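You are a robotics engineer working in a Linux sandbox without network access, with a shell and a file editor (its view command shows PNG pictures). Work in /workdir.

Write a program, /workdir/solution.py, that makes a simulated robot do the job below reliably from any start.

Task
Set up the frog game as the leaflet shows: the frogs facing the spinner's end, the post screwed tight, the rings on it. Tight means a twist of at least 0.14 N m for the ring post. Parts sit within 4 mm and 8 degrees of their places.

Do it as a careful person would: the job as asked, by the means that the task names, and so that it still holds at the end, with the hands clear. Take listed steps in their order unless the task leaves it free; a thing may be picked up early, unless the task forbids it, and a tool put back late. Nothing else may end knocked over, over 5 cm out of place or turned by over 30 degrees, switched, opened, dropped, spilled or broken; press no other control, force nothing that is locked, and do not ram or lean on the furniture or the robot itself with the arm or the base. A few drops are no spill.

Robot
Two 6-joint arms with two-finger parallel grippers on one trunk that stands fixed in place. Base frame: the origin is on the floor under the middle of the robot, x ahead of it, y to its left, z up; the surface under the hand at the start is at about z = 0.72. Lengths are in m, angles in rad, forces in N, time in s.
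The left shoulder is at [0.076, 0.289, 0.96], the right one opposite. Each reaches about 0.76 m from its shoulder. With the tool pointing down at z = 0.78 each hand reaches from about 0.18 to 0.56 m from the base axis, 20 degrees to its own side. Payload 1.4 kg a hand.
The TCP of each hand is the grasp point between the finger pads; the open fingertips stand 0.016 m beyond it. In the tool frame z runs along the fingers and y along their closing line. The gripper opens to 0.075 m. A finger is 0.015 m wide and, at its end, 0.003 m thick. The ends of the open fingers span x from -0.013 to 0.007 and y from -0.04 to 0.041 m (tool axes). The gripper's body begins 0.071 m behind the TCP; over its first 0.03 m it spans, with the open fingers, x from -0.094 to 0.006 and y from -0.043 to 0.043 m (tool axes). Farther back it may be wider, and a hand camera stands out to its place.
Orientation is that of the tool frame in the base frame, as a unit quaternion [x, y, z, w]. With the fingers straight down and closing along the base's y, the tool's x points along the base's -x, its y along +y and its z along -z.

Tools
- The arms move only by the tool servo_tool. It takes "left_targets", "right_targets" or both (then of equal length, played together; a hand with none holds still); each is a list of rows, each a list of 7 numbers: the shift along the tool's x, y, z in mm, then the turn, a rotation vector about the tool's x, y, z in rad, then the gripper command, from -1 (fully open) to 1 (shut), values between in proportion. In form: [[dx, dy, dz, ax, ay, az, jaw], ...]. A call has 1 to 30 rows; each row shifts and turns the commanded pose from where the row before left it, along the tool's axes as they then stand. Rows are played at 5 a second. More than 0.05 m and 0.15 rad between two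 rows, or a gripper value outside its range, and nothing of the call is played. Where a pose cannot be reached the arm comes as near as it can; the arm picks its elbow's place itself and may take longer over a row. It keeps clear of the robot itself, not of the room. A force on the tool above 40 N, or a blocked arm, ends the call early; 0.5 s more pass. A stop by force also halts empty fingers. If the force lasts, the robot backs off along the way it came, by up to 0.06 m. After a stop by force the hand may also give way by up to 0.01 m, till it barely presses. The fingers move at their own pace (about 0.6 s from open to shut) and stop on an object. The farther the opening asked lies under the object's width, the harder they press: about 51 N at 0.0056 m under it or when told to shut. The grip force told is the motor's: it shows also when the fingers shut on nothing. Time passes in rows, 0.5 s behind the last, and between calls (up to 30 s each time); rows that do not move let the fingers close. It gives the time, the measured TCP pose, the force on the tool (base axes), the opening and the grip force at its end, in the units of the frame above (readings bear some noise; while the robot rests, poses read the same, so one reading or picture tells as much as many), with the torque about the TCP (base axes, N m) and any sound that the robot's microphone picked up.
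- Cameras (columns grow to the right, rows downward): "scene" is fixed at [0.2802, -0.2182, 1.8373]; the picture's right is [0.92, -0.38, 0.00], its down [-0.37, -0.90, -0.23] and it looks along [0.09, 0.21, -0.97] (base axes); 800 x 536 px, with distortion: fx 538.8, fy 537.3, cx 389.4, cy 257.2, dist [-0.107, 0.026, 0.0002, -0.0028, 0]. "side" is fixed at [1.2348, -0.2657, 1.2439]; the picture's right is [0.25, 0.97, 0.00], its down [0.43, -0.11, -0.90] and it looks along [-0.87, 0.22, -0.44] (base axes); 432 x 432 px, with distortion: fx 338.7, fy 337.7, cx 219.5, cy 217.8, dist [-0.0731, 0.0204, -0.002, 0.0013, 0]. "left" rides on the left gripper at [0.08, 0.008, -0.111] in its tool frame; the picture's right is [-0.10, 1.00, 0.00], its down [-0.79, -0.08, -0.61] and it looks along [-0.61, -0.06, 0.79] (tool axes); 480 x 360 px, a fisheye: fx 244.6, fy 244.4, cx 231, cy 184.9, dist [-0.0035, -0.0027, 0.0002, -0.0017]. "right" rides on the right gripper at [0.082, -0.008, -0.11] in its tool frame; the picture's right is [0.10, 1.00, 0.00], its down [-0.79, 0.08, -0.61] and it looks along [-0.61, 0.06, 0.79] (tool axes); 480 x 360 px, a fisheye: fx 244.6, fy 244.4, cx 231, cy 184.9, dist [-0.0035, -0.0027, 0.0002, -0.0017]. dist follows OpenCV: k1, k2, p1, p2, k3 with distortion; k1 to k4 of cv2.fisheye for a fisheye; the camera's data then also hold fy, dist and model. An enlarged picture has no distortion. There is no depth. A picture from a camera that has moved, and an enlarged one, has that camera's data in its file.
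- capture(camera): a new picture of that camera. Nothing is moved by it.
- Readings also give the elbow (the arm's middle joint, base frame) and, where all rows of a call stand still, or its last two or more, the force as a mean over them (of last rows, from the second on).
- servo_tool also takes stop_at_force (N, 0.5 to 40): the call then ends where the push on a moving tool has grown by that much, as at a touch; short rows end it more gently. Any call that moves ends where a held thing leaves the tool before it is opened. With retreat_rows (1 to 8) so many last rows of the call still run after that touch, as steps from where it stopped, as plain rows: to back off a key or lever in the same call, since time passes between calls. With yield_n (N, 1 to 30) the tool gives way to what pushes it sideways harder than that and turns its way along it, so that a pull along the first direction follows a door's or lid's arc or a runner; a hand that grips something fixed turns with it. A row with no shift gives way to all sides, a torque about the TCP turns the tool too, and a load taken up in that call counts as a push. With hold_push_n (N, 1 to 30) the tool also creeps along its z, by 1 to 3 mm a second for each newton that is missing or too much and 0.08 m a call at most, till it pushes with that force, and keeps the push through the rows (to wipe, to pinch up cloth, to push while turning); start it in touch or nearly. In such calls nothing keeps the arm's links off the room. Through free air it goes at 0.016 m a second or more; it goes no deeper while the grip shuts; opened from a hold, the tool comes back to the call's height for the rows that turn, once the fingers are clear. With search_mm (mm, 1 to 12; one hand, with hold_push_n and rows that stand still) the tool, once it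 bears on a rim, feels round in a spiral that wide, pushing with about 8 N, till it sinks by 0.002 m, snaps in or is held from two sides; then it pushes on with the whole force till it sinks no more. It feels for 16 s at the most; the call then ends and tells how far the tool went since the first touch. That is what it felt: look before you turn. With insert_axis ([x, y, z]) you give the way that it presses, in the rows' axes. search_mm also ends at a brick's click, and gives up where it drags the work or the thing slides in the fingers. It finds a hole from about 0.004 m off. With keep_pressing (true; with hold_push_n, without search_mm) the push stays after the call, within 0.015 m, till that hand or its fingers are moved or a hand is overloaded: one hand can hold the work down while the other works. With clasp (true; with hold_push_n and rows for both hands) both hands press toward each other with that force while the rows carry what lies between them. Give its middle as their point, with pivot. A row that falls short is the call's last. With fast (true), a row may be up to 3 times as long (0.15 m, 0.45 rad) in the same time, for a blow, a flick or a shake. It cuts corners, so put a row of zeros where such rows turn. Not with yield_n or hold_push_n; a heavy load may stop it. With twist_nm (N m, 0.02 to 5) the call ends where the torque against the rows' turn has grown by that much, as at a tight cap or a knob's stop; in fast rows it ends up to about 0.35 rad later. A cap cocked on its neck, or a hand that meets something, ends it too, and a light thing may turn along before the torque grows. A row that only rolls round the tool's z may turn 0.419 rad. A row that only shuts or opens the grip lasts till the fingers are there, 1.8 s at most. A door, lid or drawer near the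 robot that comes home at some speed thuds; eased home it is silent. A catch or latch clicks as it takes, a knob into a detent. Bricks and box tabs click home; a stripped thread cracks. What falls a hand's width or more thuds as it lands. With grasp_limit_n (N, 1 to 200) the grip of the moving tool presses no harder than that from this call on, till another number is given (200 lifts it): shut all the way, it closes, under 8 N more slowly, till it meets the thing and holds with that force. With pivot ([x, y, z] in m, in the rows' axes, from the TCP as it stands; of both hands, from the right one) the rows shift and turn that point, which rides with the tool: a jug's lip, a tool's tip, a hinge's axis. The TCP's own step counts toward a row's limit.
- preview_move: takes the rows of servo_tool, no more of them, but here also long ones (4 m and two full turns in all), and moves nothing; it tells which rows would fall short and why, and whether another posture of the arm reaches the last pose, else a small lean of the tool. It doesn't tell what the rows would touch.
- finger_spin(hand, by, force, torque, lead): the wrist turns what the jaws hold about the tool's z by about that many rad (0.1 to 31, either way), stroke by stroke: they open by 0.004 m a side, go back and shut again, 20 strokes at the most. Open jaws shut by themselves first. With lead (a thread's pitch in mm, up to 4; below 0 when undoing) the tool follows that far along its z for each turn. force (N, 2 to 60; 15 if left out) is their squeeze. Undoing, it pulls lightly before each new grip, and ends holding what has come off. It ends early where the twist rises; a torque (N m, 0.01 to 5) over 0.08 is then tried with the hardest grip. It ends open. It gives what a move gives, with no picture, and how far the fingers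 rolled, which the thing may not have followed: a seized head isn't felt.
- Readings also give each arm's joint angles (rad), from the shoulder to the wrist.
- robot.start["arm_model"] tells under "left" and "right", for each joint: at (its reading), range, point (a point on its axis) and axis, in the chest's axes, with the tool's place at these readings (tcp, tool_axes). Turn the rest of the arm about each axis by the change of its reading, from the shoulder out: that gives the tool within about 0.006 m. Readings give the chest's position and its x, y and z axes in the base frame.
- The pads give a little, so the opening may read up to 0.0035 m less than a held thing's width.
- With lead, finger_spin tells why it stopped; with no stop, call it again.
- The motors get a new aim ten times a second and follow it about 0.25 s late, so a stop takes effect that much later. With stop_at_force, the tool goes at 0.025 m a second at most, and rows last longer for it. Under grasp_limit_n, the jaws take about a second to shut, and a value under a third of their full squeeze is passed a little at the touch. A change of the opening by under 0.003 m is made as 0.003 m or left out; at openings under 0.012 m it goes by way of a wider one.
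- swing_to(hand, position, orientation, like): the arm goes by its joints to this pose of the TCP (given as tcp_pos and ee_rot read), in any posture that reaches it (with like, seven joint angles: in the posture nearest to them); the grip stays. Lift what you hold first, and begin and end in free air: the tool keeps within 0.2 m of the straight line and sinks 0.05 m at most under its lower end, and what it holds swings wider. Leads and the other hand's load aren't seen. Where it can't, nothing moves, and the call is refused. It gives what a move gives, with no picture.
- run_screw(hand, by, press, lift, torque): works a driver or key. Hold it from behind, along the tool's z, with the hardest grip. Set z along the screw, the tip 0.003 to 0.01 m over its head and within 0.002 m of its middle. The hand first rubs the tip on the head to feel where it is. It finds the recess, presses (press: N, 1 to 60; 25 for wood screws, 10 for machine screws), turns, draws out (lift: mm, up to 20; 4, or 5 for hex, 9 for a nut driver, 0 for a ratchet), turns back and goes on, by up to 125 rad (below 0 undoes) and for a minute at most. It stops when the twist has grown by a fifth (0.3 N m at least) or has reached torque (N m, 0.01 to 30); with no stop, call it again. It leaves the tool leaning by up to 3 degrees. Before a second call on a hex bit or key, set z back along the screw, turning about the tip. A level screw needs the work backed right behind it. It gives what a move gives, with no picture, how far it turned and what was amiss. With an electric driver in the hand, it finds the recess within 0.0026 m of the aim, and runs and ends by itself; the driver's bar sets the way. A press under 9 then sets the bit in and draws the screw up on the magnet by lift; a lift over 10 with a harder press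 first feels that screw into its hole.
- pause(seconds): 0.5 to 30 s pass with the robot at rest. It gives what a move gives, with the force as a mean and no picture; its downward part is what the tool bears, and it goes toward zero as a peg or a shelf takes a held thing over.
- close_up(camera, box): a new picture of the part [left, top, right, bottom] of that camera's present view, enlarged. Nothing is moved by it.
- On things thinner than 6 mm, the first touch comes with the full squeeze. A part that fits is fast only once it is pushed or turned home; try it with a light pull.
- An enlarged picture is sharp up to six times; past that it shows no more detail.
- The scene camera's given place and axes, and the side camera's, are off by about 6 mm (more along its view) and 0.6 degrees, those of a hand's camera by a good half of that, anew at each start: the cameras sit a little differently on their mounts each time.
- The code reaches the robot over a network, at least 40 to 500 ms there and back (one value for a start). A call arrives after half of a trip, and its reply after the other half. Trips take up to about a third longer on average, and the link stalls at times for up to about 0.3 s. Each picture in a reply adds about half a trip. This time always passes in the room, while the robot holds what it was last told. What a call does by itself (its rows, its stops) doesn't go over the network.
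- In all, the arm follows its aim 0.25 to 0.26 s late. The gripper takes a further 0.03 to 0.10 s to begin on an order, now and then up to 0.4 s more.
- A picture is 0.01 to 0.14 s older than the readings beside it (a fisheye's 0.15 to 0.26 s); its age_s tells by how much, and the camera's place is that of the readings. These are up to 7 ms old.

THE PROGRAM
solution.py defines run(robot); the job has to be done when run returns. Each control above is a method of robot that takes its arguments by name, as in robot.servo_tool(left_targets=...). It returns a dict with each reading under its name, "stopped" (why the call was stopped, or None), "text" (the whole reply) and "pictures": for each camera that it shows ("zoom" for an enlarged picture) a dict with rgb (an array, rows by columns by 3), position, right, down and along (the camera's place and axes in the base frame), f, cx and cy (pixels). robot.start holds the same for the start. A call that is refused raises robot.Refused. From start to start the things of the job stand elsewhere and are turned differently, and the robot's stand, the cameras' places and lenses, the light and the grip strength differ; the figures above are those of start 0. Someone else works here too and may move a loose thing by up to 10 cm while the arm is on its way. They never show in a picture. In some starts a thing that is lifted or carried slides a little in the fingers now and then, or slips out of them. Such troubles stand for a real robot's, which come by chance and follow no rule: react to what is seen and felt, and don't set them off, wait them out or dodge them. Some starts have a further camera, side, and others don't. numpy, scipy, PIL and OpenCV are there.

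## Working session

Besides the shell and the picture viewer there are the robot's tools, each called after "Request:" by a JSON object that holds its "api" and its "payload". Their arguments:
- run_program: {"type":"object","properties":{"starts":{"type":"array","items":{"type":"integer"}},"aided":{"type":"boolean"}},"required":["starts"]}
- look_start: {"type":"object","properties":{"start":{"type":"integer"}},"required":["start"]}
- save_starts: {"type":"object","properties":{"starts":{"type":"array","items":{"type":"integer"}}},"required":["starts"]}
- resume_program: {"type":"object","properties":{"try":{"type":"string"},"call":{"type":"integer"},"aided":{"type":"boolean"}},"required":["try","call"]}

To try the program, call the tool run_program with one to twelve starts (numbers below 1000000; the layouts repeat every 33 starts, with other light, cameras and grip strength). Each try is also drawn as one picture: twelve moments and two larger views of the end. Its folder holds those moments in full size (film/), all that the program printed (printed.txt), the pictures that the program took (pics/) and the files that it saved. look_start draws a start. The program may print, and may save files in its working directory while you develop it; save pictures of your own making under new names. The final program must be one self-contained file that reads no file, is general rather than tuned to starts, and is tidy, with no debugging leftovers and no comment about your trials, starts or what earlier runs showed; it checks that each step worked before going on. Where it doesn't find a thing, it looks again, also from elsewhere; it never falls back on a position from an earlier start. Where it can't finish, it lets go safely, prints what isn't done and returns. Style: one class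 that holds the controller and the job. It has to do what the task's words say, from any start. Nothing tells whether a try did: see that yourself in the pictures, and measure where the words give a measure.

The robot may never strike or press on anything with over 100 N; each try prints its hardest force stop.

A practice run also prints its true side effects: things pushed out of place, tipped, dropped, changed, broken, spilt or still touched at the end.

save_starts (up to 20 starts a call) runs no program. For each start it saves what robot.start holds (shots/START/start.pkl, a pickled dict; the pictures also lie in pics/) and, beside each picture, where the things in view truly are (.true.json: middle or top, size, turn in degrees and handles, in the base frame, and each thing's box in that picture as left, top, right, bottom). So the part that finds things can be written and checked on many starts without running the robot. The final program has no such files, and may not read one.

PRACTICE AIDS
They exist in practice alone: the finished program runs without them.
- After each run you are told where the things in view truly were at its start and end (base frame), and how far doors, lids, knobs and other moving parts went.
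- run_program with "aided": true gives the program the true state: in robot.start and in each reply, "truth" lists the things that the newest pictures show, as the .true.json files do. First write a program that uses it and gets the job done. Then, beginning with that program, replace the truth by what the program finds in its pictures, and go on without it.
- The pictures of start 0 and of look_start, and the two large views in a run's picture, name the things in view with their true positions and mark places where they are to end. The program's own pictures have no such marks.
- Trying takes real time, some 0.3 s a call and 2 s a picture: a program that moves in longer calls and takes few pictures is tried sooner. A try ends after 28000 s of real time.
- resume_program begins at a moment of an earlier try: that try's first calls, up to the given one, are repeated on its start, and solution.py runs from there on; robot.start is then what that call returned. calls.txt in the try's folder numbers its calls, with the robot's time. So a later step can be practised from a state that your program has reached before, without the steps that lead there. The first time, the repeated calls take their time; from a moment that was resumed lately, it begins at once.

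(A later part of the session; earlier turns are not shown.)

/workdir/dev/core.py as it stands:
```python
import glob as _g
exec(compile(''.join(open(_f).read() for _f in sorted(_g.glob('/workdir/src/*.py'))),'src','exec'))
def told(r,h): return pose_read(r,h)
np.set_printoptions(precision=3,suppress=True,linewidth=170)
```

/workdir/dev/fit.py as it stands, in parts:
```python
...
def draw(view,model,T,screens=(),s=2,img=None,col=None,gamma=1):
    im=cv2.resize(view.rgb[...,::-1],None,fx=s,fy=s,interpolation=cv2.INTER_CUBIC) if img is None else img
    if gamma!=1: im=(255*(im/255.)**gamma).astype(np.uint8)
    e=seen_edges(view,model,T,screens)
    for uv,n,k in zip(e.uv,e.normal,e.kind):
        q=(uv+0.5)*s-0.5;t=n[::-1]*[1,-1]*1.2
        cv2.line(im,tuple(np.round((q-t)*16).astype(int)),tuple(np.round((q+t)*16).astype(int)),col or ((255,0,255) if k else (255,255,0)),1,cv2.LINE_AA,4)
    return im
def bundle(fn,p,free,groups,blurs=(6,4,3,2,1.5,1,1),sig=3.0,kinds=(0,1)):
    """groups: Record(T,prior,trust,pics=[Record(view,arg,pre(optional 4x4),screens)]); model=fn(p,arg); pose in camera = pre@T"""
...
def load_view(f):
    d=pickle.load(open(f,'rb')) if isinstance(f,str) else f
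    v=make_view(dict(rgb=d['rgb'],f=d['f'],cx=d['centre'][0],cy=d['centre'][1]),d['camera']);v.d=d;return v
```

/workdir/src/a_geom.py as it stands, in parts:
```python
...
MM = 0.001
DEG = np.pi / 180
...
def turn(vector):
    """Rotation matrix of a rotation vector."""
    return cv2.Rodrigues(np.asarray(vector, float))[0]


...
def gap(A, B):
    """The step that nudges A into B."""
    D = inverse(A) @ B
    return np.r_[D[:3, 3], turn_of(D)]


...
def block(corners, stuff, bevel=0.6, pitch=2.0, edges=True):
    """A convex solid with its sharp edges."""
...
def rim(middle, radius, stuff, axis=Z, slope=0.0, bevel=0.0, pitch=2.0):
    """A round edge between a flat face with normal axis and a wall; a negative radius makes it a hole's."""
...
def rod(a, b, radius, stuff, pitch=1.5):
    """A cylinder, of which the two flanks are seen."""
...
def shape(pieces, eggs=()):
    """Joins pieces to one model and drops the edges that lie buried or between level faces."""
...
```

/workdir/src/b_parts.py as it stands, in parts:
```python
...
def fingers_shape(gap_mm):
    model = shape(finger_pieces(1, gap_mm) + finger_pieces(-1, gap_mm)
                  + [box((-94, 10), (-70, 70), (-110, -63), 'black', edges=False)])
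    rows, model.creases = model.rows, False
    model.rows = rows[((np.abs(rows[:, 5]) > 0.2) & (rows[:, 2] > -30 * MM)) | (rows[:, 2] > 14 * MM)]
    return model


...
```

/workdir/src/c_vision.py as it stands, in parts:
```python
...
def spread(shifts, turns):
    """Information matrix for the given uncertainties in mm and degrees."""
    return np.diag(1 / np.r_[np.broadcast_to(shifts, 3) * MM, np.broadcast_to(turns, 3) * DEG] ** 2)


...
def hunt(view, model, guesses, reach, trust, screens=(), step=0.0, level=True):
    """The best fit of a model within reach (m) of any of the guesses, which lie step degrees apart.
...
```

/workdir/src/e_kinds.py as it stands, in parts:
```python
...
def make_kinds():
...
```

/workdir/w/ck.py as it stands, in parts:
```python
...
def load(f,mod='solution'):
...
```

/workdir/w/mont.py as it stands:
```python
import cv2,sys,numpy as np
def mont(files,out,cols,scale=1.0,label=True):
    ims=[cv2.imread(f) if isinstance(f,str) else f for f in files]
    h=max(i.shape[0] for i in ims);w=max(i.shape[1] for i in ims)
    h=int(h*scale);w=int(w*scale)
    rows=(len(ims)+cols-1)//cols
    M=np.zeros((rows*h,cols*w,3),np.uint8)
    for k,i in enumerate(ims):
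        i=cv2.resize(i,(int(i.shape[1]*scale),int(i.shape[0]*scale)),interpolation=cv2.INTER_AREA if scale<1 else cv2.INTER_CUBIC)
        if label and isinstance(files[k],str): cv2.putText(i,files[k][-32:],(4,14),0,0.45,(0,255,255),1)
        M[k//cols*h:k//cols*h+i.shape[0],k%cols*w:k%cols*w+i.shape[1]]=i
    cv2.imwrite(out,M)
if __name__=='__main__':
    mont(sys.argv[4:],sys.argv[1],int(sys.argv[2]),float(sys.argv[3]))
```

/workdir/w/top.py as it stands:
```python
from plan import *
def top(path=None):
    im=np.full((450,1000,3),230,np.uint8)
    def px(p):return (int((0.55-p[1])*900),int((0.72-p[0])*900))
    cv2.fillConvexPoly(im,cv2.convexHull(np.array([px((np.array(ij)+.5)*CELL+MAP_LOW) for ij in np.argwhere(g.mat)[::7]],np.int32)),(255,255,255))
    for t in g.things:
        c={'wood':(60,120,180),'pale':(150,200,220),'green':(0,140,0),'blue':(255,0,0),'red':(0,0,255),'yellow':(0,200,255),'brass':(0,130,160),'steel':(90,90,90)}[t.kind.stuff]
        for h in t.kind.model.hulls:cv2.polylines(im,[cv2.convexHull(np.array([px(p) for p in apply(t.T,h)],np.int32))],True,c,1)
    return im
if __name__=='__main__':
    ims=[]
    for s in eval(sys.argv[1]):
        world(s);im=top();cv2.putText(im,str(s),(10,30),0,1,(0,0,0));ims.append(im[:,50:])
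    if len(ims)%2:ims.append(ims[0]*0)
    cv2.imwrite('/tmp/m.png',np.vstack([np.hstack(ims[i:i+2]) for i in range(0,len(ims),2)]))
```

```bash
cd /workdir && cat src/c_vision.py; sed -n 1,120p src/a_geom.py
```

```text
# ---------------------------------------------------------------- pictures

def camera_told(picture):
    axes = Rotation.from_matrix(np.array([picture['right'], picture['down'], picture['along']]).T).as_matrix()
    return pose(picture['position'], axes)


def make_view(picture, camera=None):
    """A pinhole picture with its camera's pose and a colour space in which edges are looked for."""
    rgb = np.ascontiguousarray(picture['rgb'], np.uint8)
    lab = cv2.cvtColor(cv2.GaussianBlur(rgb.astype(np.float32) / 255, (0, 0), 0.7), cv2.COLOR_RGB2LAB)
    return Record(rgb=rgb, lab=lab, f=float(picture['f']), centre=np.array([picture['cx'], picture['cy']], float),
                  camera=camera_told(picture) if camera is None else camera, size=np.array(rgb.shape[1::-1]), cache={})


def zoom_box(lens, points):
    """The box to enlarge so that it takes in these points, which are given in the frame of the lens's camera."""
    size = np.array(lens['rgb'].shape[1::-1], float)
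    off = np.linalg.norm(points[:, :2], axis=1, keepdims=True) + 1e-9
    if lens.get('model') == 'fisheye':
        radius, form = np.arctan2(off, points[:, 2:]), np.ones(2)
    else:
        radius, form = np.minimum(off / np.maximum(points[:, 2:], 0.05), 1.3), size / size[1]
    radius = radius * (1 + lens['dist'][0] * radius ** 2 + lens['dist'][1] * radius ** 4)
    uv = np.clip(lens['f'] * radius * points[:, :2] / off + [lens['cx'], lens['cy']], 0, size)
    half = np.clip(np.max(np.ptp(uv, axis=0) / form), size[0] / form[0] / 6, size[1] - 2) * form / 2
    middle = np.clip((uv.min(0) + uv.max(0)) / 2, half + 0.5, size - half - 0.5)
    return [float(v) for v in np.r_[middle - half, middle + half]]


def project(view, points):
    return view.f * points[..., :2] / np.maximum(points[..., 2:], 1e-3) + view.centre


def ramp(value, zero, one):
    return np.clip((value - zero) / (one - zero), 0, 1)


def likeness(lab, stuff):
    """How well colours suit a material, from 0 to 1."""
    light, chroma = lab[..., 0], np.hypot(lab[..., 1], lab[..., 2])
    strength = chroma / (light + 12)
    if stuff == 'black':
        return np.maximum(ramp(light, 48, 34), ramp(chroma, 24, 14))
    if stuff == 'mouth':
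        return ramp(light, 48, 34) * ramp(lab[..., 1] - 0.7 * lab[..., 2], -1, 3)
    if stuff == 'paper':
        return ramp(light, 30, 50) * ramp(strength, 0.3, 0.2)
    if stuff == 'steel':
        return 0.5 + 0.5 * ramp(strength, 0.4, 0.2)
    hue, width = HUES[stuff]
    off = np.abs(wrap(np.degrees(np.arctan2(lab[..., 2], lab[..., 1])) - hue, 360))
    return ramp(off, width + 10, width) * ramp(strength, 0.14, 0.30)


HUES = {'wood': (64, 16), 'green': (145, 26), 'blue': (284, 22), 'red': (32, 16), 'yellow': (88, 16),
        'brass': (88, 20), 'pale': (82, 22)}


def seen_edges(view, model, T, screens=()):
    """The edges of the model at T as they would lie in the picture; screens are models, with poses, in the way.

    Samples weigh the more, the fewer others run the same way.
    """
    eye, world = view.camera[:3, 3], T
    T = inverse(view.camera) @ T
    edges = outline(model, inverse(T)[:3, 3])
    points = apply(T, edges.points)
    uv = project(view, points)
    keep = (points[:, 2] > 0.02) & np.all((uv > 4) & (uv < view.size - 5), axis=1)
    ahead = apply(world, edges.points)
    ahead += 3 * MM * unit(eye - ahead)
    for other, U in screens:
        back = inverse(U)
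        keep[keep] = ~hidden(other, apply(back, ahead[keep]), apply(back, eye), 0.7 * MM)
    points, uv = points[keep], uv[keep]
    along = unit(project(view, points + 1e-4 * edges.along[keep] @ T[:3, :3].T) - uv)
    normal = along[:, ::-1] * [1, -1]
    out = project(view, points + 1e-4 * edges.out[keep] @ T[:3, :3].T) - uv
    normal *= np.where(np.sum(normal * out, 1) < 0, -1, 1)[:, None]
    ways = ((normal @ [1, 1j]) ** 2)[:, None] ** np.arange(4)
    weight = np.maximum((ways @ (ways.conj().sum(0) * (1, 1.5, 1, 0.5))).real / 4 + 6, 6) ** -0.7
    return Record(points=edges.points[keep], uv=uv, normal=normal, kind=edges.kind[keep], stuff=edges.stuff[keep],
                  weight=weight / max(weight.sum(), 1e-9), share=len(uv) / max(len(keep), 1))


def edge_candidates(view, edges, reach):
    """Up to four colour steps across each edge sample: their offsets in pixels and how likely each is."""
    steps = np.arange(-reach - 4, reach + 5, dtype=np.float32)
    profile = 0
    for side in (-2, -1, 0, 1, 2):
        at = (edges.uv + side * edges.normal[:, ::-1] * [1, -1])[:, None] + steps[:, None] * edges.normal[:, None]
        profile = profile + cv2.remap(view.lab, at.astype(np.float32), None, cv2.INTER_LINEAR,
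                                      borderMode=cv2.BORDER_REPLICATE) / 5
    slope = (profile[:, 2:] - profile[:, :-2]) / 2
    size = np.linalg.norm(slope, axis=2)
    before, here, after = size[:, 2:-4], size[:, 3:-3], size[:, 4:-2]
    like = np.zeros(profile.shape[:2], np.float32)
    for index in np.unique(edges.stuff):
        like[edges.stuff == index] = likeness(profile[edges.stuff == index], STUFFS[index])
    inside = np.maximum(like[:, :-8], like[:, 2:-6])
    outside = np.minimum(like[:, 8:], like[:, 6:-2])
    shiny = edges.stuff[:, None] == STUFFS.index('steel')
    crease = (np.where(shiny | (slope[:, 3:-3, 0] < 0), 1.0, 0.6) * (0.04 + 0.96 * np.maximum(inside, outside))
              * (0.45 + 0.55 * np.minimum(inside, outside)))
    suits = np.where(edges.kind[:, None], (0.04 + 0.96 * inside) * (1 - 0.35 * outside), crease)
    worth = np.where((here > before) & (here >= after), suits * ramp(here, 0.5, 1.2) * here / (here + 2.0), 0)
    offset = steps[4:-4] + 0.5 * (before - after) / np.minimum(before - 2 * here + after, -1e-6)
    best = np.argsort(-worth, axis=1)[:, :4]
    worth = np.take_along_axis(worth, best, 1)
    return np.where(worth > 0, np.take_along_axis(offset, best, 1), 0), worth


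def edge_slopes(view, T, points, normal):
    """How far edge points move across their edges, in pixels, for a nudge of the model."""
    q = apply(T, points)
    across = np.c_[normal, -np.sum(normal * q[:, :2], 1) / q[:, 2]] * (view.f / q[:, 2:]) @ T[:3, :3]
    return np.c_[across, np.cross(points, across)]


def spread(shifts, turns):
    """Information matrix for the given uncertainties in mm and degrees."""
    return np.diag(1 / np.r_[np.broadcast_to(shifts, 3) * MM, np.broadcast_to(turns, 3) * DEG] ** 2)


NO_FIT = Record(T=None, support=0.0, count=0, share=0.0)


def refine(view, model, T, prior, trust, screens=(), blurs=(4.0, 2.0, 1.0, 0.7)):
    """Pulls the model at T onto the picture's edges, held to the pose prior by the information trust.

    All outlines may seem to swell or shrink a little, so that a thing's apparent width says little of its distance.
    """
    result = Record(**{**vars(NO_FIT), 'T': T})
    back = inverse(view.camera)
    pixel = pixel_size(view, apply(T, (model.low + model.high) / 2))
    held, swell = np.diag(np.full(7, (pixel / (0.25 * MM)) ** 2)), 0.0
    held[:6, :6] = trust
    for blur in np.unique(np.maximum(blurs, min(0.4 * MM / pixel, 2.0)))[::-1]:
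        edges = seen_edges(view, model, T, screens)
        if len(edges.uv) < 8:
            return result
        offset, worth = edge_candidates(view, edges, int(2.5 * blur + 2))
        scale = 1 / (0.35 * (1 + len(edges.uv) / 20) ** 0.5 * max(1.0, blur)) ** 2
        for _ in range(4):
            moved = np.sum((project(view, apply(back @ T, edges.points)) - edges.uv) * edges.normal, 1)
            miss = offset - (moved + swell * edges.kind)[:, None]
            pull = worth * np.exp(-0.5 * (miss / blur) ** 2)
            weight = pull.sum(1) / (pull.sum(1) + 0.15)
            miss = np.sum(pull * miss, 1) / (pull.sum(1) + 1e-9)
            J = np.c_[edge_slopes(view, back @ T, edges.points, edges.normal), edges.kind]
            step = np.linalg.solve(scale * (J.T * weight) @ J + held,
                                   scale * J.T @ (weight * miss) + held @ np.r_[gap(T, prior), -swell])
            T, swell = nudge(T, step[:6]), swell + step[6]
        result = Record(T=T, support=float(edges.weight @ np.minimum(pull.max(1) / 0.45, 1)), count=len(miss),
                        share=edges.share)
    return result


def edge_map(view, scale, stuff, sector):
    """Strength of the edges that face one of 16 ways and have the material behind them, in a shrunk picture."""
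    if (scale, stuff, sector) in view.cache:
        return view.cache[scale, stuff, sector]
    if scale not in view.cache:
        lab = cv2.resize(view.lab, None, fx=1 / scale, fy=1 / scale, interpolation=cv2.INTER_AREA)
        gx, gy = cv2.Sobel(lab, cv2.CV_32F, 1, 0) / 8, cv2.Sobel(lab, cv2.CV_32F, 0, 1) / 8
        view.cache[scale] = lab, np.sum(gx * gx, 2), np.sum(gx * gy, 2), np.sum(gy * gy, 2)
    lab, xx, xy, yy = view.cache[scale]
    if (scale, stuff) not in view.cache:
        view.cache[scale, stuff] = likeness(lab, STUFFS[stuff]).astype(np.float32)
    c, s = float(np.cos(sector * np.pi / 8)), float(np.sin(sector * np.pi / 8))
    square = np.maximum(c * c * xx + 2 * c * s * xy + s * s * yy, 0)
    size = np.sqrt(square)
    inside, outside = [cv2.warpAffine(view.cache[scale, stuff], np.float32([[1, 0, d * c], [0, 1, d * s]]),
                                      lab.shape[1::-1]) for d in (1.5, -1.5)]
    worth = size / (size + 3) * (square / (xx + yy + 0.3)) ** 3 * (0.05 + 0.95 * inside) * (1 - 0.4 * outside)
    view.cache[scale, stuff, sector] = cv2.GaussianBlur(worth, (0, 0), 0.7)
    return view.cache[scale, stuff, sector]


def slide(view, model, T, reach, scale, screens=(), most=200):
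    """Slides the model's edges over the picture by up to reach pixels; gives the best score and that pose."""
    edges = seen_edges(view, model, T, screens)
    if len(edges.uv) < 8:
        return 0.0, T
    r = int(np.ceil(reach / scale))
    votes = np.zeros((2 * r + 1, 2 * r + 1), np.float32)
    chosen = np.unique(np.linspace(0, len(edges.uv) - 1, most).astype(int))
    sectors = np.round(np.arctan2(edges.normal[:, 1], edges.normal[:, 0]) * 8 / np.pi).astype(int) % 16
    cells = np.round((edges.uv + 0.5) / scale - 0.5).astype(int)
    weights = edges.weight[chosen] / edges.weight[chosen].mean()
    for weight, (stuff, sector, u, v) in zip(weights.tolist(), np.c_[edges.stuff, sectors, cells][chosen].tolist()):
        worth = edge_map(view, scale, stuff, sector)
        part = worth[max(v - r, 0):v + r + 1, max(u - r, 0):u + r + 1]
        top, left = max(r - v, 0), max(r - u, 0)
        votes[top:top + part.shape[0], left:left + part.shape[1]] += weight * part
    v, u = np.unravel_index(np.argmax(votes), votes.shape)
    depth = apply(inverse(view.camera) @ T, edges.points.mean(0))[2]
    return float(votes[v, u]) / (len(chosen) + 15), pose(view.camera[:3, :2] @ [u - r, v - r] * scale * depth / view.f) @ T


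def pixel_size(view, point):
    return max(apply(inverse(view.camera), point)[2], 0.05) / view.f


def framed(view, points, margin):
    """Which points lie in the picture, at least margin (m) from its border."""
    points = apply(inverse(view.camera), points)
    uv = project(view, points)
    return np.minimum(uv, view.size - uv).min(-1) * np.maximum(points[..., 2], 0) / view.f > margin


def on_level(view, point, height):
    """Where the camera's ray through a point meets a height."""
    eye = view.camera[:3, 3]
    return eye + (point - eye) * (height - eye[2]) / min(point[2] - eye[2], -1e-3)


def turned(T, angles, about=(0, 0, 0)):
    """T turned by each of the angles (degrees) about the upright through one of its points."""
    point = apply(T, about)
    return [pose(point) @ spin(Z * angle * DEG) @ pose(-point) @ T for angle in angles]


def in_frame(trust, T):
    """An information matrix in base axes, restated in the axes of T."""
    axes = np.kron(np.eye(2), T[:3, :3])
    return axes.T @ trust @ axes


def hunt(view, model, guesses, reach, trust, screens=(), step=0.0, level=True):
    """The best fit of a model within reach (m) of any of the guesses, which lie step degrees apart.

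    With level, the model keeps the height of its guess till the last refinement.
    """
    middle, size = (model.low + model.high) / 2, np.linalg.norm(model.high - model.low)
    places = np.array([apply(guess, middle) for guess in guesses])
    pixel = pixel_size(view, places[0])
    screens = [(other, U) for other, U in screens if passes(
        other, apply(inverse(U), places), apply(inverse(U), view.camera[:3, 3]), reach + size / 2).any()]
    coarse = int(np.clip(round(min(size / pixel, 1.2 * view.size[1]) / 42), 2, 6))
    fine = (coarse + 1) // 2

    def slid(guess, pixels, scale):
        score, T = slide(view, model, guess, pixels, scale, screens)
        at = apply(T, middle)
        return score, pose(on_level(view, at, apply(guess, middle)[2]) - at) @ T if level else T

    tries = sorted((slid(guess, reach / pixel, coarse) for guess in guesses), key=lambda t: -t[0])
    tries = [max((slid(U, 2 * coarse, fine) for U in turned(T, {-step / 3, 0, step / 3}, middle)), key=lambda t: t[0])
             for score, T in tries[:4] if score >= 0.7 * tries[0][0]]
    fits = [refine(view, model, T, T, in_frame(trust, T), screens, [b for b in (6, 4, 2.5, 1.4) if b <= 2 * fine] + [0.8])
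            for score, T in tries if score >= 0.75 * max(t[0] for t in tries)]
    return max(fits, key=lambda fit: fit.support * fit.count / (fit.count + 20))


def seeds(view, stuff, radius, screens):
    """Rays (base axes) to the likeliest spots, outside the screens, for a thing of this material and size."""
    pixel = (view.camera[2, 3] - TABLE) / view.f / max(-view.camera[2, 2], 0.5)
    if stuff == 'steel':
        slopes = [cv2.Sobel(view.lab[..., 0], cv2.CV_32F, k, 1 - k) / 8 for k in (0, 1)]
        grey = cv2.erode(likeness(view.lab, stuff).astype(np.float32) * 2 - 1, np.ones((9, 9), np.uint8))
        worth = grey * ramp(np.hypot(*slopes), 0.8, 2.5) * 2
    else:
        worth = likeness(view.lab, stuff).astype(np.float32) ** 2
    for corners in (apply(inverse(view.camera) @ T, hull) for model, T in screens for hull in model.hulls):
        if corners[:, 2].min() > 0.02:
            hull = cv2.convexHull(np.clip(project(view, corners), -9e3, 9e3).astype(np.int32))
            cv2.fillConvexPoly(worth, hull, 0)
            cv2.polylines(worth, [hull], True, 0, int(6 * MM / pixel) + 1)
    worth = cv2.resize(worth, None, fx=0.25, fy=0.25, interpolation=cv2.INTER_AREA)
    blob, wide = [cv2.GaussianBlur(worth, (0, 0), radius / pixel / k) for k in (8, 2)]
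    worth = blob - wide
    size = int(radius / pixel / 4) * 2 + 1
    v, u = np.nonzero((worth == cv2.dilate(worth, np.ones((size, size), np.uint8))) & (worth > 0.08))
    order = np.argsort(-worth[v, u])
    return np.c_[(np.c_[u, v][order] * 4 + 1.5 - view.centre) / view.f, np.ones(len(u))] @ view.camera[:3, :3].T

"""Sets up the frog game with two soft arms, guided by edge models of the parts fitted to camera pictures."""
import functools
import itertools
from types import SimpleNamespace as Record

import cv2
import numpy as np
from scipy.spatial import ConvexHull
from scipy.spatial.transform import Rotation

MM = 0.001
DEG = np.pi / 180
X, Y, Z = np.eye(3)
TABLE = 0.72


# ---------------------------------------------------------------- poses

def turn(vector):
    """Rotation matrix of a rotation vector."""
    return cv2.Rodrigues(np.asarray(vector, float))[0]


def turn_of(matrix):
    return Rotation.from_matrix(matrix[:3, :3]).as_rotvec()


def pose(place=(0, 0, 0), axes=None):
    T = np.eye(4)
    T[:3, 3] = place
    if axes is not None:
        T[:3, :3] = axes
    return T


def shift(x=0.0, y=0.0, z=0.0):
    return pose((x, y, z))


def spin(vector):
    return pose(axes=turn(vector))


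def inverse(T):
    return pose(-T[:3, :3].T @ T[:3, 3], T[:3, :3].T)


def apply(T, points):
    return np.asarray(points) @ T[:3, :3].T + T[:3, 3]


def nudge(T, step):
    """T shifted by step[:3] and turned by step[3:], both along its own axes."""
    return T @ pose(step[:3], turn(step[3:]))


def gap(A, B):
    """The step that nudges A into B."""
    D = inverse(A) @ B
    return np.r_[D[:3, 3], turn_of(D)]


def blend(A, B, share):
    return nudge(A, gap(A, B) * share)


def unit(v):
    return v / np.sqrt(np.einsum('...i,...i', v, v) + 1e-24)[..., None]


def cross(a, b):
    return a[..., [1, 2, 0]] * b[..., [2, 0, 1]] - a[..., [2, 0, 1]] * b[..., [1, 2, 0]]


def wrap(angle, period=2 * np.pi):
    return (angle + period / 2) % period - period / 2


def heading(T):
    return np.arctan2(T[1, 0], T[0, 0])


def upright(T):
    return pose(T[:3, 3], turn(Z * heading(T)))


def wrench(force, point=(0, 0, 0)):
    return np.r_[force, np.cross(point, force)]


def around(points, margin):
    """The points, and more at a margin round each."""
    return (np.reshape(points, (-1, 1, 3)) + margin * np.r_[np.eye(3), -np.eye(3)]).reshape(-1, 3)


# ---------------------------------------------------------------- shapes (built in mm, kept in m)

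def edge_rows(points, along, side_a, side_b, radius, stuff):
    """Edge samples: place, tangent, the normals of the two faces that meet there, rounding and material."""
    rows = np.zeros((len(points), 14))
    rows[:, 0:3], rows[:, 3:6], rows[:, 6:9], rows[:, 9:12] = points, along, side_a, side_b
    rows[:, 12], rows[:, 13] = radius, STUFFS.index(stuff)
    return rows


def spaced(a, b, pitch):
    length = np.linalg.norm(b - a)
    count = max(1, int(round((length - 1.0) / pitch)))
    end = min(0.8 / length, 0.3)
    return a + (end + (1 - 2 * end) * (np.arange(count) + 0.5) / count)[:, None] * (b - a)


def block(corners, stuff, bevel=0.6, pitch=2.0, edges=True):
    """A convex solid with its sharp edges."""
    corners = np.asarray(corners, float)
    hull = ConvexHull(corners)
    planes = hull.equations[np.unique(hull.equations.round(4), axis=0, return_index=True)[1]]
    rows = []
    on = np.abs(corners @ planes[:, :3].T + planes[:, 3]) < 1e-3
    for i, j in itertools.combinations(range(len(planes)) if edges else (), 2):
```

```bash
cd /workdir && sed -n 120,260p src/a_geom.py; python3 -c "
import json
d=json.load(open('shots/0/pics/000_scene.true.json'))
for t in (d if isinstance(d,list) else d.get('things',d)): print(t)
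" | cut -c1-250 | grep -i -E "spinner|back|frog" ; python3 w/top.py "[5,6,7,9,11,3]"; cat dev/fit.py
```

```text
    for i, j in itertools.combinations(range(len(planes)) if edges else (), 2):
        ends = corners[on[:, i] & on[:, j]]
        a, b = planes[i, :3], planes[j, :3]
        if len(ends) < 2 or a @ b > 0.9:
            continue
        along = unit(np.cross(a, b))
        ends = ends[np.argsort(ends @ along)]
        rows.append(edge_rows(spaced(ends[0], ends[-1], pitch) - bevel * (a + b) / (1 + a @ b),
                              along, a, b, bevel, stuff))
    return Record(planes=planes, corners=corners[hull.vertices], rows=rows, stuff=stuff)


def box(x, y, z, stuff, **how):
    return block(list(itertools.product(x, y, z)), stuff, **how)


def circle(middle, radius, count, axis=Z, phase=0.0):
    a = phase + np.arange(count) * 2 * np.pi / count
    first = X if abs(axis[0]) < 0.5 else Y
    out = np.outer(np.cos(a), first) + np.outer(np.sin(a), np.cross(axis, first))
    return np.asarray(middle, float) + radius * out, out


def rim(middle, radius, stuff, axis=Z, slope=0.0, bevel=0.0, pitch=2.0):
    """A round edge between a flat face with normal axis and a wall; a negative radius makes it a hole's."""
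    points, out = circle(middle, abs(radius) - np.sign(radius) * bevel,
                         max(10, int(2 * np.pi * abs(radius) / pitch)), axis)
    wall = unit(np.sign(radius) * out + slope * axis)
    rows = [edge_rows(points - bevel * axis, np.cross(axis, out), axis, wall, bevel, stuff)]
    return Record(planes=None, corners=None, rows=rows, stuff=stuff)


def rod(a, b, radius, stuff, pitch=1.5):
    """A cylinder, of which the two flanks are seen."""
    a, b = np.asarray(a, float), np.asarray(b, float)
    axis = unit(b - a)
    solid = block(np.r_[circle(a, radius, 12, axis)[0], circle(b, radius, 12, axis)[0]], stuff, edges=False)
    solid.rows = [edge_rows(spaced(a, b, pitch), side * axis, 0, 0, radius, stuff) for side in (1, -1)]
    return solid


def shape(pieces, eggs=()):
    """Joins pieces to one model and drops the edges that lie buried or between level faces."""
    solids = [p for p in pieces if p.planes is not None]
    kept = []
    for piece in pieces:
        if not piece.rows:
            continue
        rows = np.concatenate(piece.rows)
        a, b, radius = rows[:, 6:9], rows[:, 9:12], rows[:, 12:13]
        sharp = rows[:, 0:3] + radius * (a + b) / (1 + np.sum(a * b, 1, keepdims=True))
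        probes = [sharp + 0.2 * d for d in (a + b, a - b, b - a)]
        keep = np.ones(len(rows), bool)
        for other in solids:
            if other is piece or piece.planes is None:
                continue
            out, on_a, on_b = [(p @ other.planes[:, :3].T + other.planes[:, 3]).max(1) < 0 for p in probes]
            foot = out & (on_a != on_b) & (other.stuff != piece.stuff)
            keep &= foot | ~(out | on_a | on_b)
            wall = np.where(on_a[:, None], b, a)
            rows[foot, 0:3], rows[foot, 12] = sharp[foot], 0
            rows[foot, 6:9], rows[foot, 9:12] = wall[foot], 0
        kept.append(rows[keep])
    rows = np.concatenate(kept) if kept else np.zeros((0, 14))
    rows[:, [0, 1, 2, 12]] *= MM
    planes = np.concatenate([s.planes for s in solids]) * [1, 1, 1, MM]
    eggs = [(np.asarray(middle) * MM, turn(X * lean * DEG) * np.asarray(radii) * MM, STUFFS.index(stuff))
            for middle, radii, lean, stuff in eggs]
    hulls = [s.corners * MM for s in solids] + [m + np.r_[A.T, -A.T] for m, A, _ in eggs]
    corners = np.concatenate(hulls)
    return Record(rows=rows, planes=planes, eggs=eggs, hulls=hulls, corners=corners, creases=True,
                  starts=np.cumsum([0] + [len(s.planes) for s in solids[:-1]]),
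                  low=corners.min(0), high=corners.max(0))


def passes(model, points, eye, margin):
    """Which lines of sight from the eye to the points pass within margin of the model's bounds."""
    rays = eye - points + 1e-9
    a, b = (model.low - margin - points) / rays, (model.high + margin - points) / rays
    return np.maximum(np.minimum(a, b).max(-1), 0) < np.minimum(np.maximum(a, b).min(-1), 1)


def hidden(model, points, eye, margin):
    """Which points the model, grown by margin, hides from the eye (all in the model's frame)."""
    result = passes(model, points, eye, 3 * MM)
    if not result.any():
        return result
    points = points[result]
    rays = eye - points
    height = points @ model.planes[:, :3].T + (model.planes[:, 3] - margin)
    rate = rays @ model.planes[:, :3].T + 1e-12
    cut = -height / rate
    enter = np.maximum.reduceat(np.where(rate < 0, cut, 0), model.starts, axis=1)
    leave = np.minimum.reduceat(np.where(rate > 0, cut, 1), model.starts, axis=1)
    hit = (np.maximum(enter, 0) < np.minimum(leave, 1)).any(1)
    if model.eggs:
        squash = np.linalg.inv([axes.T for _, axes, _ in model.eggs])
        p, d = (points - np.array([middle for middle, _, _ in model.eggs])[:, None]) @ squash, rays @ squash
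        pp, pd, dd = [np.einsum('ijk,ijk->ij', *pair) for pair in ((p, p), (p, d), (d, d))]
        t = np.clip(-pd / dd, 0, 1)
        hit |= (pp + t * (2 * pd + t * dd) < 0.94).any(0)
    result[result] = hit
    return result


def outline(model, eye):
    """The edges of a model that the eye sees: points, tangents, the way out of the solid, kind and material.

    Kind 0 is a crease between two faces in view, kind 1 an edge with something else behind or under it.
    """
    rows = model.rows
    middle, along, a, b, radius = rows[:, 0:3], rows[:, 3:6], rows[:, 6:9], rows[:, 9:12], rows[:, 12:13]
    view = unit(eye - middle)
    see_a, see_b = np.sum(view * a, 1), np.sum(view * b, 1)
    flank, foot = ~a.any(1), a.any(1) & ~b.any(1)
    out = unit(cross(along, view))
    crease = (see_a > 0.04) & (see_b > 0.04)
    lead = np.where(crease[:, None], (b - a) * np.where(a[:, 2:] >= b[:, 2:], 1, -1), a + b)
    lead[foot] = a[foot]
    out *= np.where(np.sum(out * lead, 1) < 0, -1, 1)[:, None]
    shade = unit(a * (1 - a[:, 2:]) + b * (1 - b[:, 2:]))
    points = middle + radius * np.where(crease[:, None], shade, out)
    keep = (flank | (see_a > 0.04) | (see_b > 0.04)) & (np.abs(np.sum(view * along, 1)) < 0.97)
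    keep &= ~crease | model.creases
    parts = [(points[keep], along[keep], out[keep], ~crease[keep], rows[keep, 13].astype(int))]
    for centre, axes, stuff in model.eggs:
        e = np.linalg.solve(axes, eye - centre)
        far = np.linalg.norm(e)
        first = unit(cross(e, X + 0.3 * Y))
        t = np.linspace(0, 2 * np.pi, int(np.linalg.norm(axes) / MM * 2.2), endpoint=False)[:, None]
        ring = np.cos(t) * first + np.sin(t) * cross(e / far, first)
        ball = e / far ** 2 + ring * np.sqrt(1 - 1 / far ** 2)
        parts.append((centre + ball @ axes.T, unit(cross(e, ring) @ axes.T), unit(ball @ np.linalg.inv(axes)),
                      np.ones(len(t), bool), np.full(len(t), stuff)))
    points, along, out, kind, stuff = [np.concatenate(column) for column in zip(*parts)]
    keep = ~hidden(model, points + unit(eye - points) * 0.5 * MM, eye, -0.3 * MM)
    return Record(points=points[keep], along=along[keep], out=out[keep], kind=kind[keep], stuff=stuff[keep])


STUFFS = ['wood', 'pale', 'green', 'blue', 'red', 'yellow', 'brass', 'mouth', 'steel', 'black', 'paper']

{'name': 'yellow back board', 'centre': [0.521, -0.319, 0.783], 'size': [0.17, 0.006, 0.115], 'yaw': -13.0, 'tilt': 0, 'foot_top_z': [0.726, 0.841], 'box': [479, 376, 572, 395]}
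{'name': 'large brass frog', 'centre': [0.628, -0.41, 0.749], 'size': [0.044, 0.05, 0.058], 'yaw': 162.0, 'tilt': 0, 'foot_top_z': [0.72, 0.778], 'box': [572, 393, 601, 420]}
{'name': 'small brass frog', 'centre': [0.416, -0.392, 0.742], 'size': [0.03, 0.034, 0.043], 'yaw': 47.0, 'tilt': 0, 'foot_top_z': [0.72, 0.763], 'box': [476, 431, 498, 451]}
{'name': 'small brass frog', 'centre': [0.408, -0.178, 0.742], 'size': [0.03, 0.034, 0.043], 'yaw': -52.0, 'tilt': 0, 'foot_top_z': [0.72, 0.763], 'box': [432, 332, 452, 354]}
{'name': 'paddle spinner', 'centre': [0.341, -0.357, 0.73], 'size': [0.054, 0.021, 0.021], 'yaw': -96.0, 'tilt': 0, 'foot_top_z': [0.72, 0.741], 'box': [438, 426, 454, 453]}
import sys;sys.path.insert(0,'/workdir/dev');sys.path.insert(0,'/workdir/w')
from core import *
from scipy.spatial import cKDTree
from mont import mont
import pickle
def draw(view,model,T,screens=(),s=2,img=None,col=None,gamma=1):
    im=cv2.resize(view.rgb[...,::-1],None,fx=s,fy=s,interpolation=cv2.INTER_CUBIC) if img is None else img
    if gamma!=1: im=(255*(im/255.)**gamma).astype(np.uint8)
    e=seen_edges(view,model,T,screens)
    for uv,n,k in zip(e.uv,e.normal,e.kind):
        q=(uv+0.5)*s-0.5;t=n[::-1]*[1,-1]*1.2
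        cv2.line(im,tuple(np.round((q-t)*16).astype(int)),tuple(np.round((q+t)*16).astype(int)),col or ((255,0,255) if k else (255,255,0)),1,cv2.LINE_AA,4)
    return im
def bundle(fn,p,free,groups,blurs=(6,4,3,2,1.5,1,1),sig=3.0,kinds=(0,1)):
    """groups: Record(T,prior,trust,pics=[Record(view,arg,pre(optional 4x4),screens)]); model=fn(p,arg); pose in camera = pre@T"""
    p=dict(p);p0=dict(p);n=len(free)
    for blur in blurs:
        cache={}
        def M(k,arg):
            if (k,arg) not in cache: cache[k,arg]=fn(p if k is None else {**p,k:p[k]+0.02},arg)
            return cache[k,arg]
        data=[]
        for gi,g in enumerate(groups):
            for c in g.pics:
                T=getattr(c,'pre',np.eye(4))@g.T
                e=seen_edges(c.view,M(None,c.arg),T,getattr(c,'screens',()))
                if len(e.uv)<5:continue
                off,worth=edge_candidates(c.view,e,int(2.5*blur+2));worth=worth*np.isin(e.kind,kinds)[:,None];D=[]
                for k in free:
                    e2=seen_edges(c.view,M(k,c.arg),T,());d,i=cKDTree(np.c_[e2.uv,e2.normal*10]).query(np.c_[e.uv,e.normal*10])
                    D.append(np.where(d<0.8,np.sum((e2.uv[i]-e.uv)*e.normal,1),0)/0.02)
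                J=np.zeros((len(off),n+6*len(groups)));J[:,:n]=np.array(D).T if n else 0;J[:,n+6*gi:n+6*gi+6]=edge_slopes(c.view,T,e.points,e.normal)
                data.append((J,off,worth,gi))
        J=np.concatenate([d[0] for d in data]);off=np.concatenate([d[1] for d in data]);worth=np.concatenate([d[2] for d in data])
        A0=np.zeros((J.shape[1],)*2);b0=np.zeros(J.shape[1]);A0[:n,:n]=np.eye(n)/sig**2;b0[:n]=[(p0[k]-p[k])/sig**2 for k in free]
        for gi,g in enumerate(groups):
            s=slice(n+6*gi,n+6*gi+6);A0[s,s]=g.trust;b0[s]=g.trust@gap(g.T,g.prior)
        x=np.zeros(J.shape[1])
        for _ in range(6):
            miss=off-(J@x)[:,None];pull=worth*np.exp(-0.5*(miss/blur)**2);w=pull.sum(1)/(pull.sum(1)+0.15)/(1.0*max(1,blur))**2
            m=np.sum(pull*off,1)/(pull.sum(1)+1e-9);A=A0+(J.T*w)@J;x=np.linalg.solve(A,b0+J.T@(w*m))
        for k,v in zip(free,x):p[k]+=float(v)
        for gi,g in enumerate(groups):g.T=nudge(g.T,x[n+6*gi:n+6*gi+6])
    sd=np.sqrt(np.diag(np.linalg.inv(A)))
    sup=np.minimum(pull.max(1)/0.45,1);i=0;o=[]
    for d in data:o.append(round(float(sup[i:i+len(d[1])].mean()),2));i+=len(d[1])
    print(o);print(', '.join(f'{k}={p[k]:.2f}({s:.2f})' for k,s in zip(free,sd)))
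    return p
def locate(view,m,T,reach=70,yaws=(-8,-4,0,4,8),scale=3,screens=(),trust=None):
    best=sorted([slide(view,m,nudge(T,np.array([0,0,0,0,0,y*DEG])),reach,scale,screens) for y in yaws],key=lambda b:-b[0])
    return max([refine(view,m,U,U,spread(20,4) if trust is None else trust,screens,(8,5,3,2,1,0.8)) for sc,U in best[:3]],key=lambda r:r.support)
import json,glob
def load_pic(png):
    p=json.load(open(png[:-4]+'.json'));p['rgb']=cv2.imread(png)[...,::-1].copy();return p
def load_view(f):
    d=pickle.load(open(f,'rb')) if isinstance(f,str) else f
    v=make_view(dict(rgb=d['rgb'],f=d['f'],cx=d['centre'][0],cy=d['centre'][1]),d['camera']);v.d=d;return v
```

View /tmp/m.png

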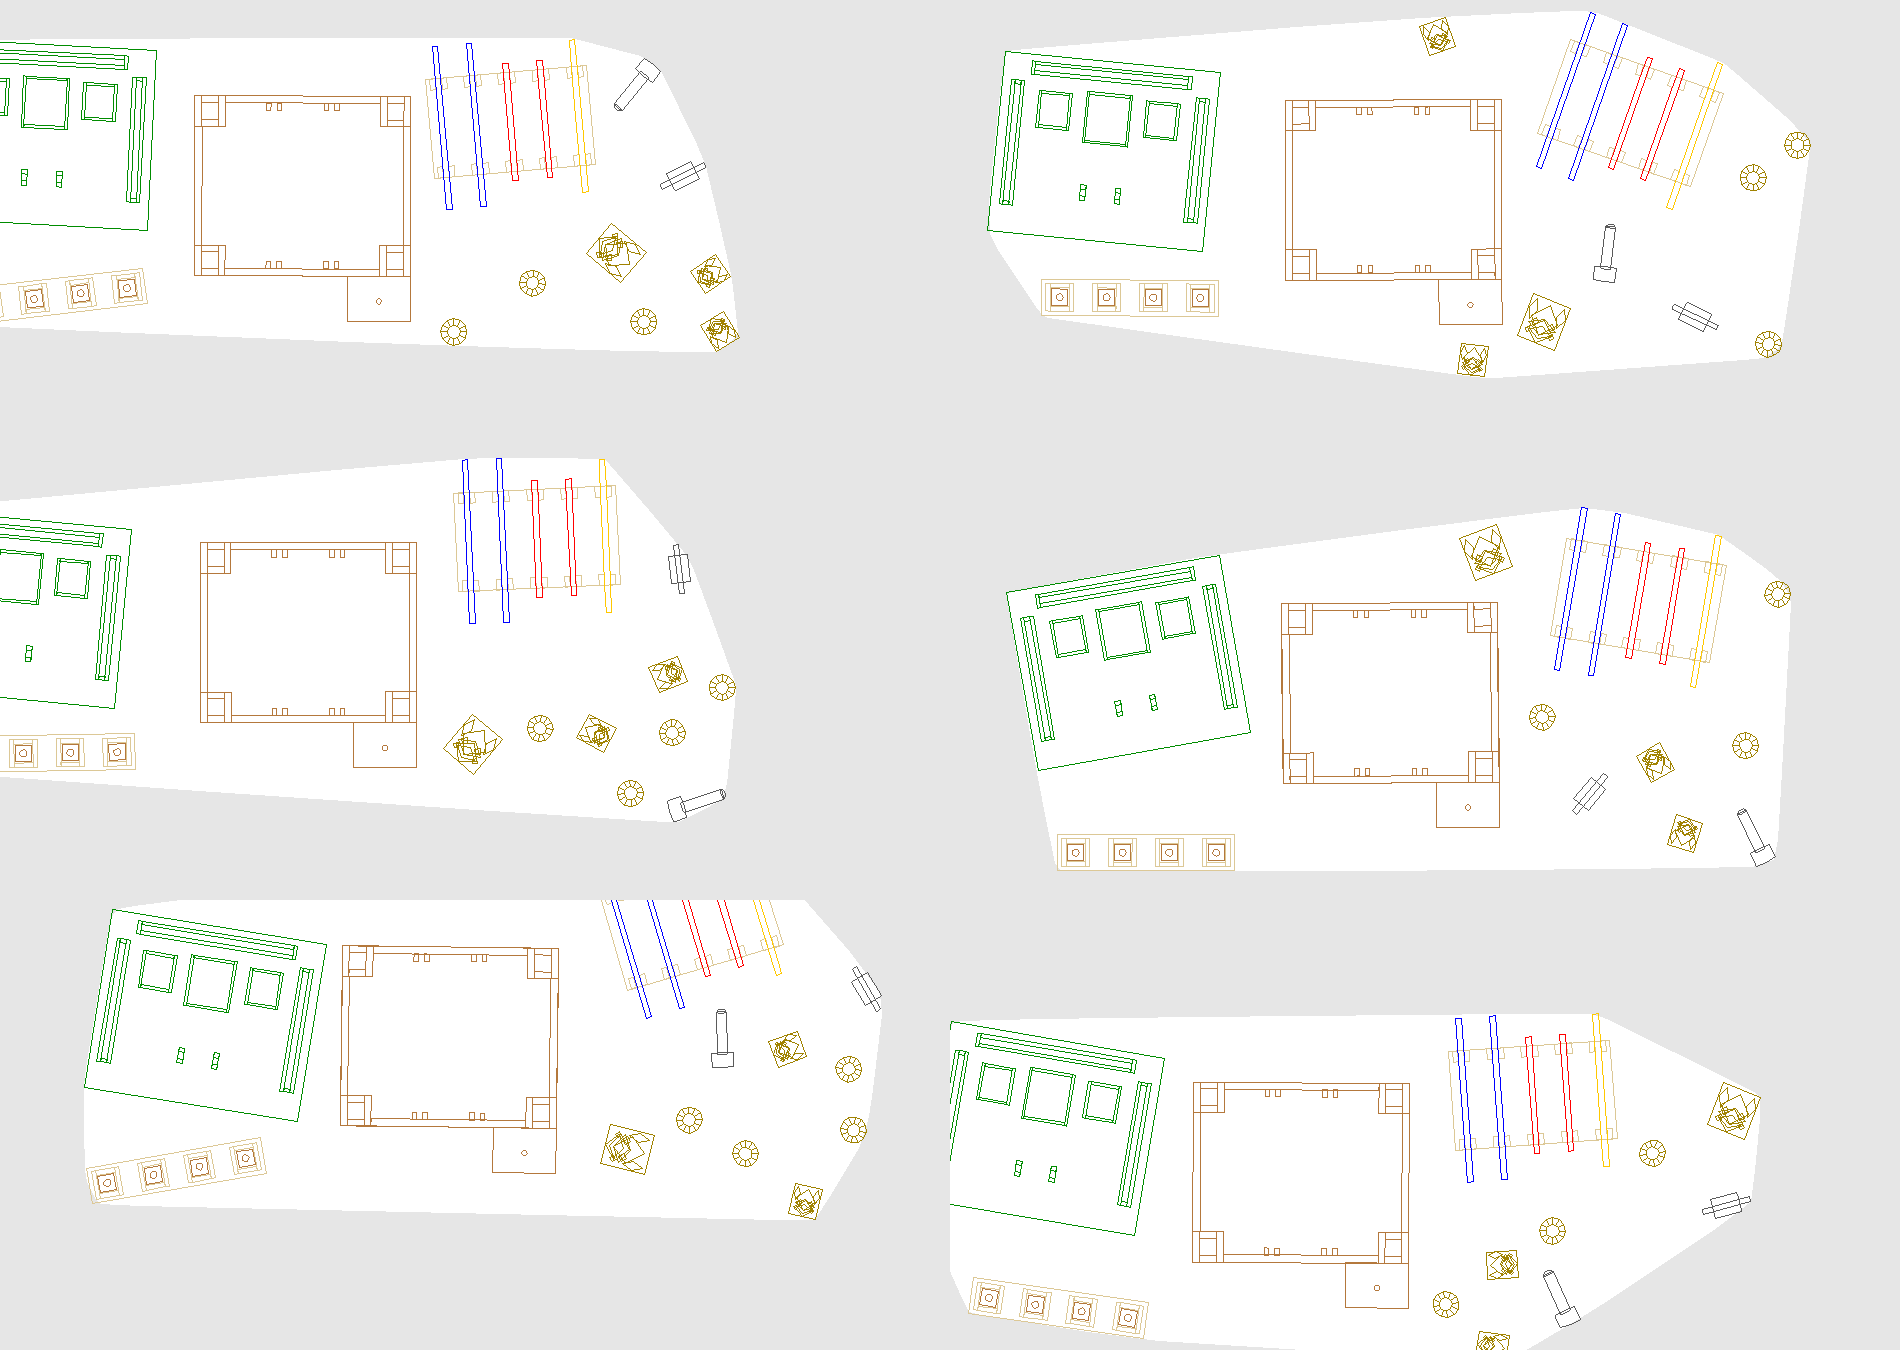

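```bash
cd /workdir && cat > w/spin2.py <<'E'
import sys;sys.path[:0]=['dev','w']
from fit import *
def fn(p,arg):
    paddle = np.array(list(itertools.product((-p['l'], p['l']), (-p['w'], p['w']), (-p['t'], p['t']))))
    return shape([rod(-p['a'] * X, p['a'] * X, p['r'], 'steel', pitch=1)]
                 + [rim(s * p['a'] * X, p['r'], 'steel', axis=s * X, bevel=0.5) for s in (1, -1)]
                 + [block(paddle @ turn(X * s * 45 * DEG), 'steel', bevel=0.4, pitch=1.5) for s in (1, -1)])
K=make_kinds();G=[];ims=[]
for n in (505,515,523):
    v=load_view(f'runs/037_start0/v{n:04d}.pkl')
    T=[T for nm,T in v.d['things'] if nm=='spinner'][0]
    tool,w=v.d['arms']['right']
    scr=[(K[nm].model,U) for nm,U in v.d['things'] if nm!='spinner']+[(fingers_shape(round(w/MM*2)/2),tool)]
    f=hunt(v,K['spinner'].model,[T],0.008,spread(5,3),scr,level=False)
    print(n,f.support,gap(T,f.T)/([MM]*3+[DEG]*3))
    G.append(Record(T=f.T,prior=T,trust=spread(1.5 if n!=515 else 2,5),pics=[Record(view=v,arg=0,pre=np.eye(4),screens=scr)]))
    ims.append(draw(v,K['spinner'].model,f.T,scr,s=2))
cv2.imwrite('/tmp/m.png',np.hstack([im[:720,:720] if im.shape[1]<=720 else im[:720,(im.shape[1]-720)//2:][:,:720] for im in ims]))
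p=bundle(fn,dict(l=15,w=13.9,t=1,a=27,r=3),['l','w','t','r'],G,blurs=(3,2,1.5,1,1))
for g in G:print(gap(g.prior,g.T)/([MM]*3+[DEG]*3))
E
python3 w/spin2.py
```

```text
505 0.8491716547754127 [ -1.399  -4.206 -10.005   2.695  -0.047   0.998]
515 0.882582686282988 [-0.235  1.874 -2.085 -0.432  0.566  0.426]
523 0.9029835520080961 [-1.349  5.053 -6.773 -4.696 -0.451 -0.236]
[0.26, 0.58, 0.3]
l=15.73(0.13), w=14.41(0.16), t=0.43(0.03), r=2.84(0.06)
[-4.817 -1.799 -2.865 -7.362  1.053  0.988]
[  1.198  -2.448   1.014  -3.867  -4.665 -12.097]
[ 3.882  1.785 -0.81  -3.317  1.964 -0.131]
```

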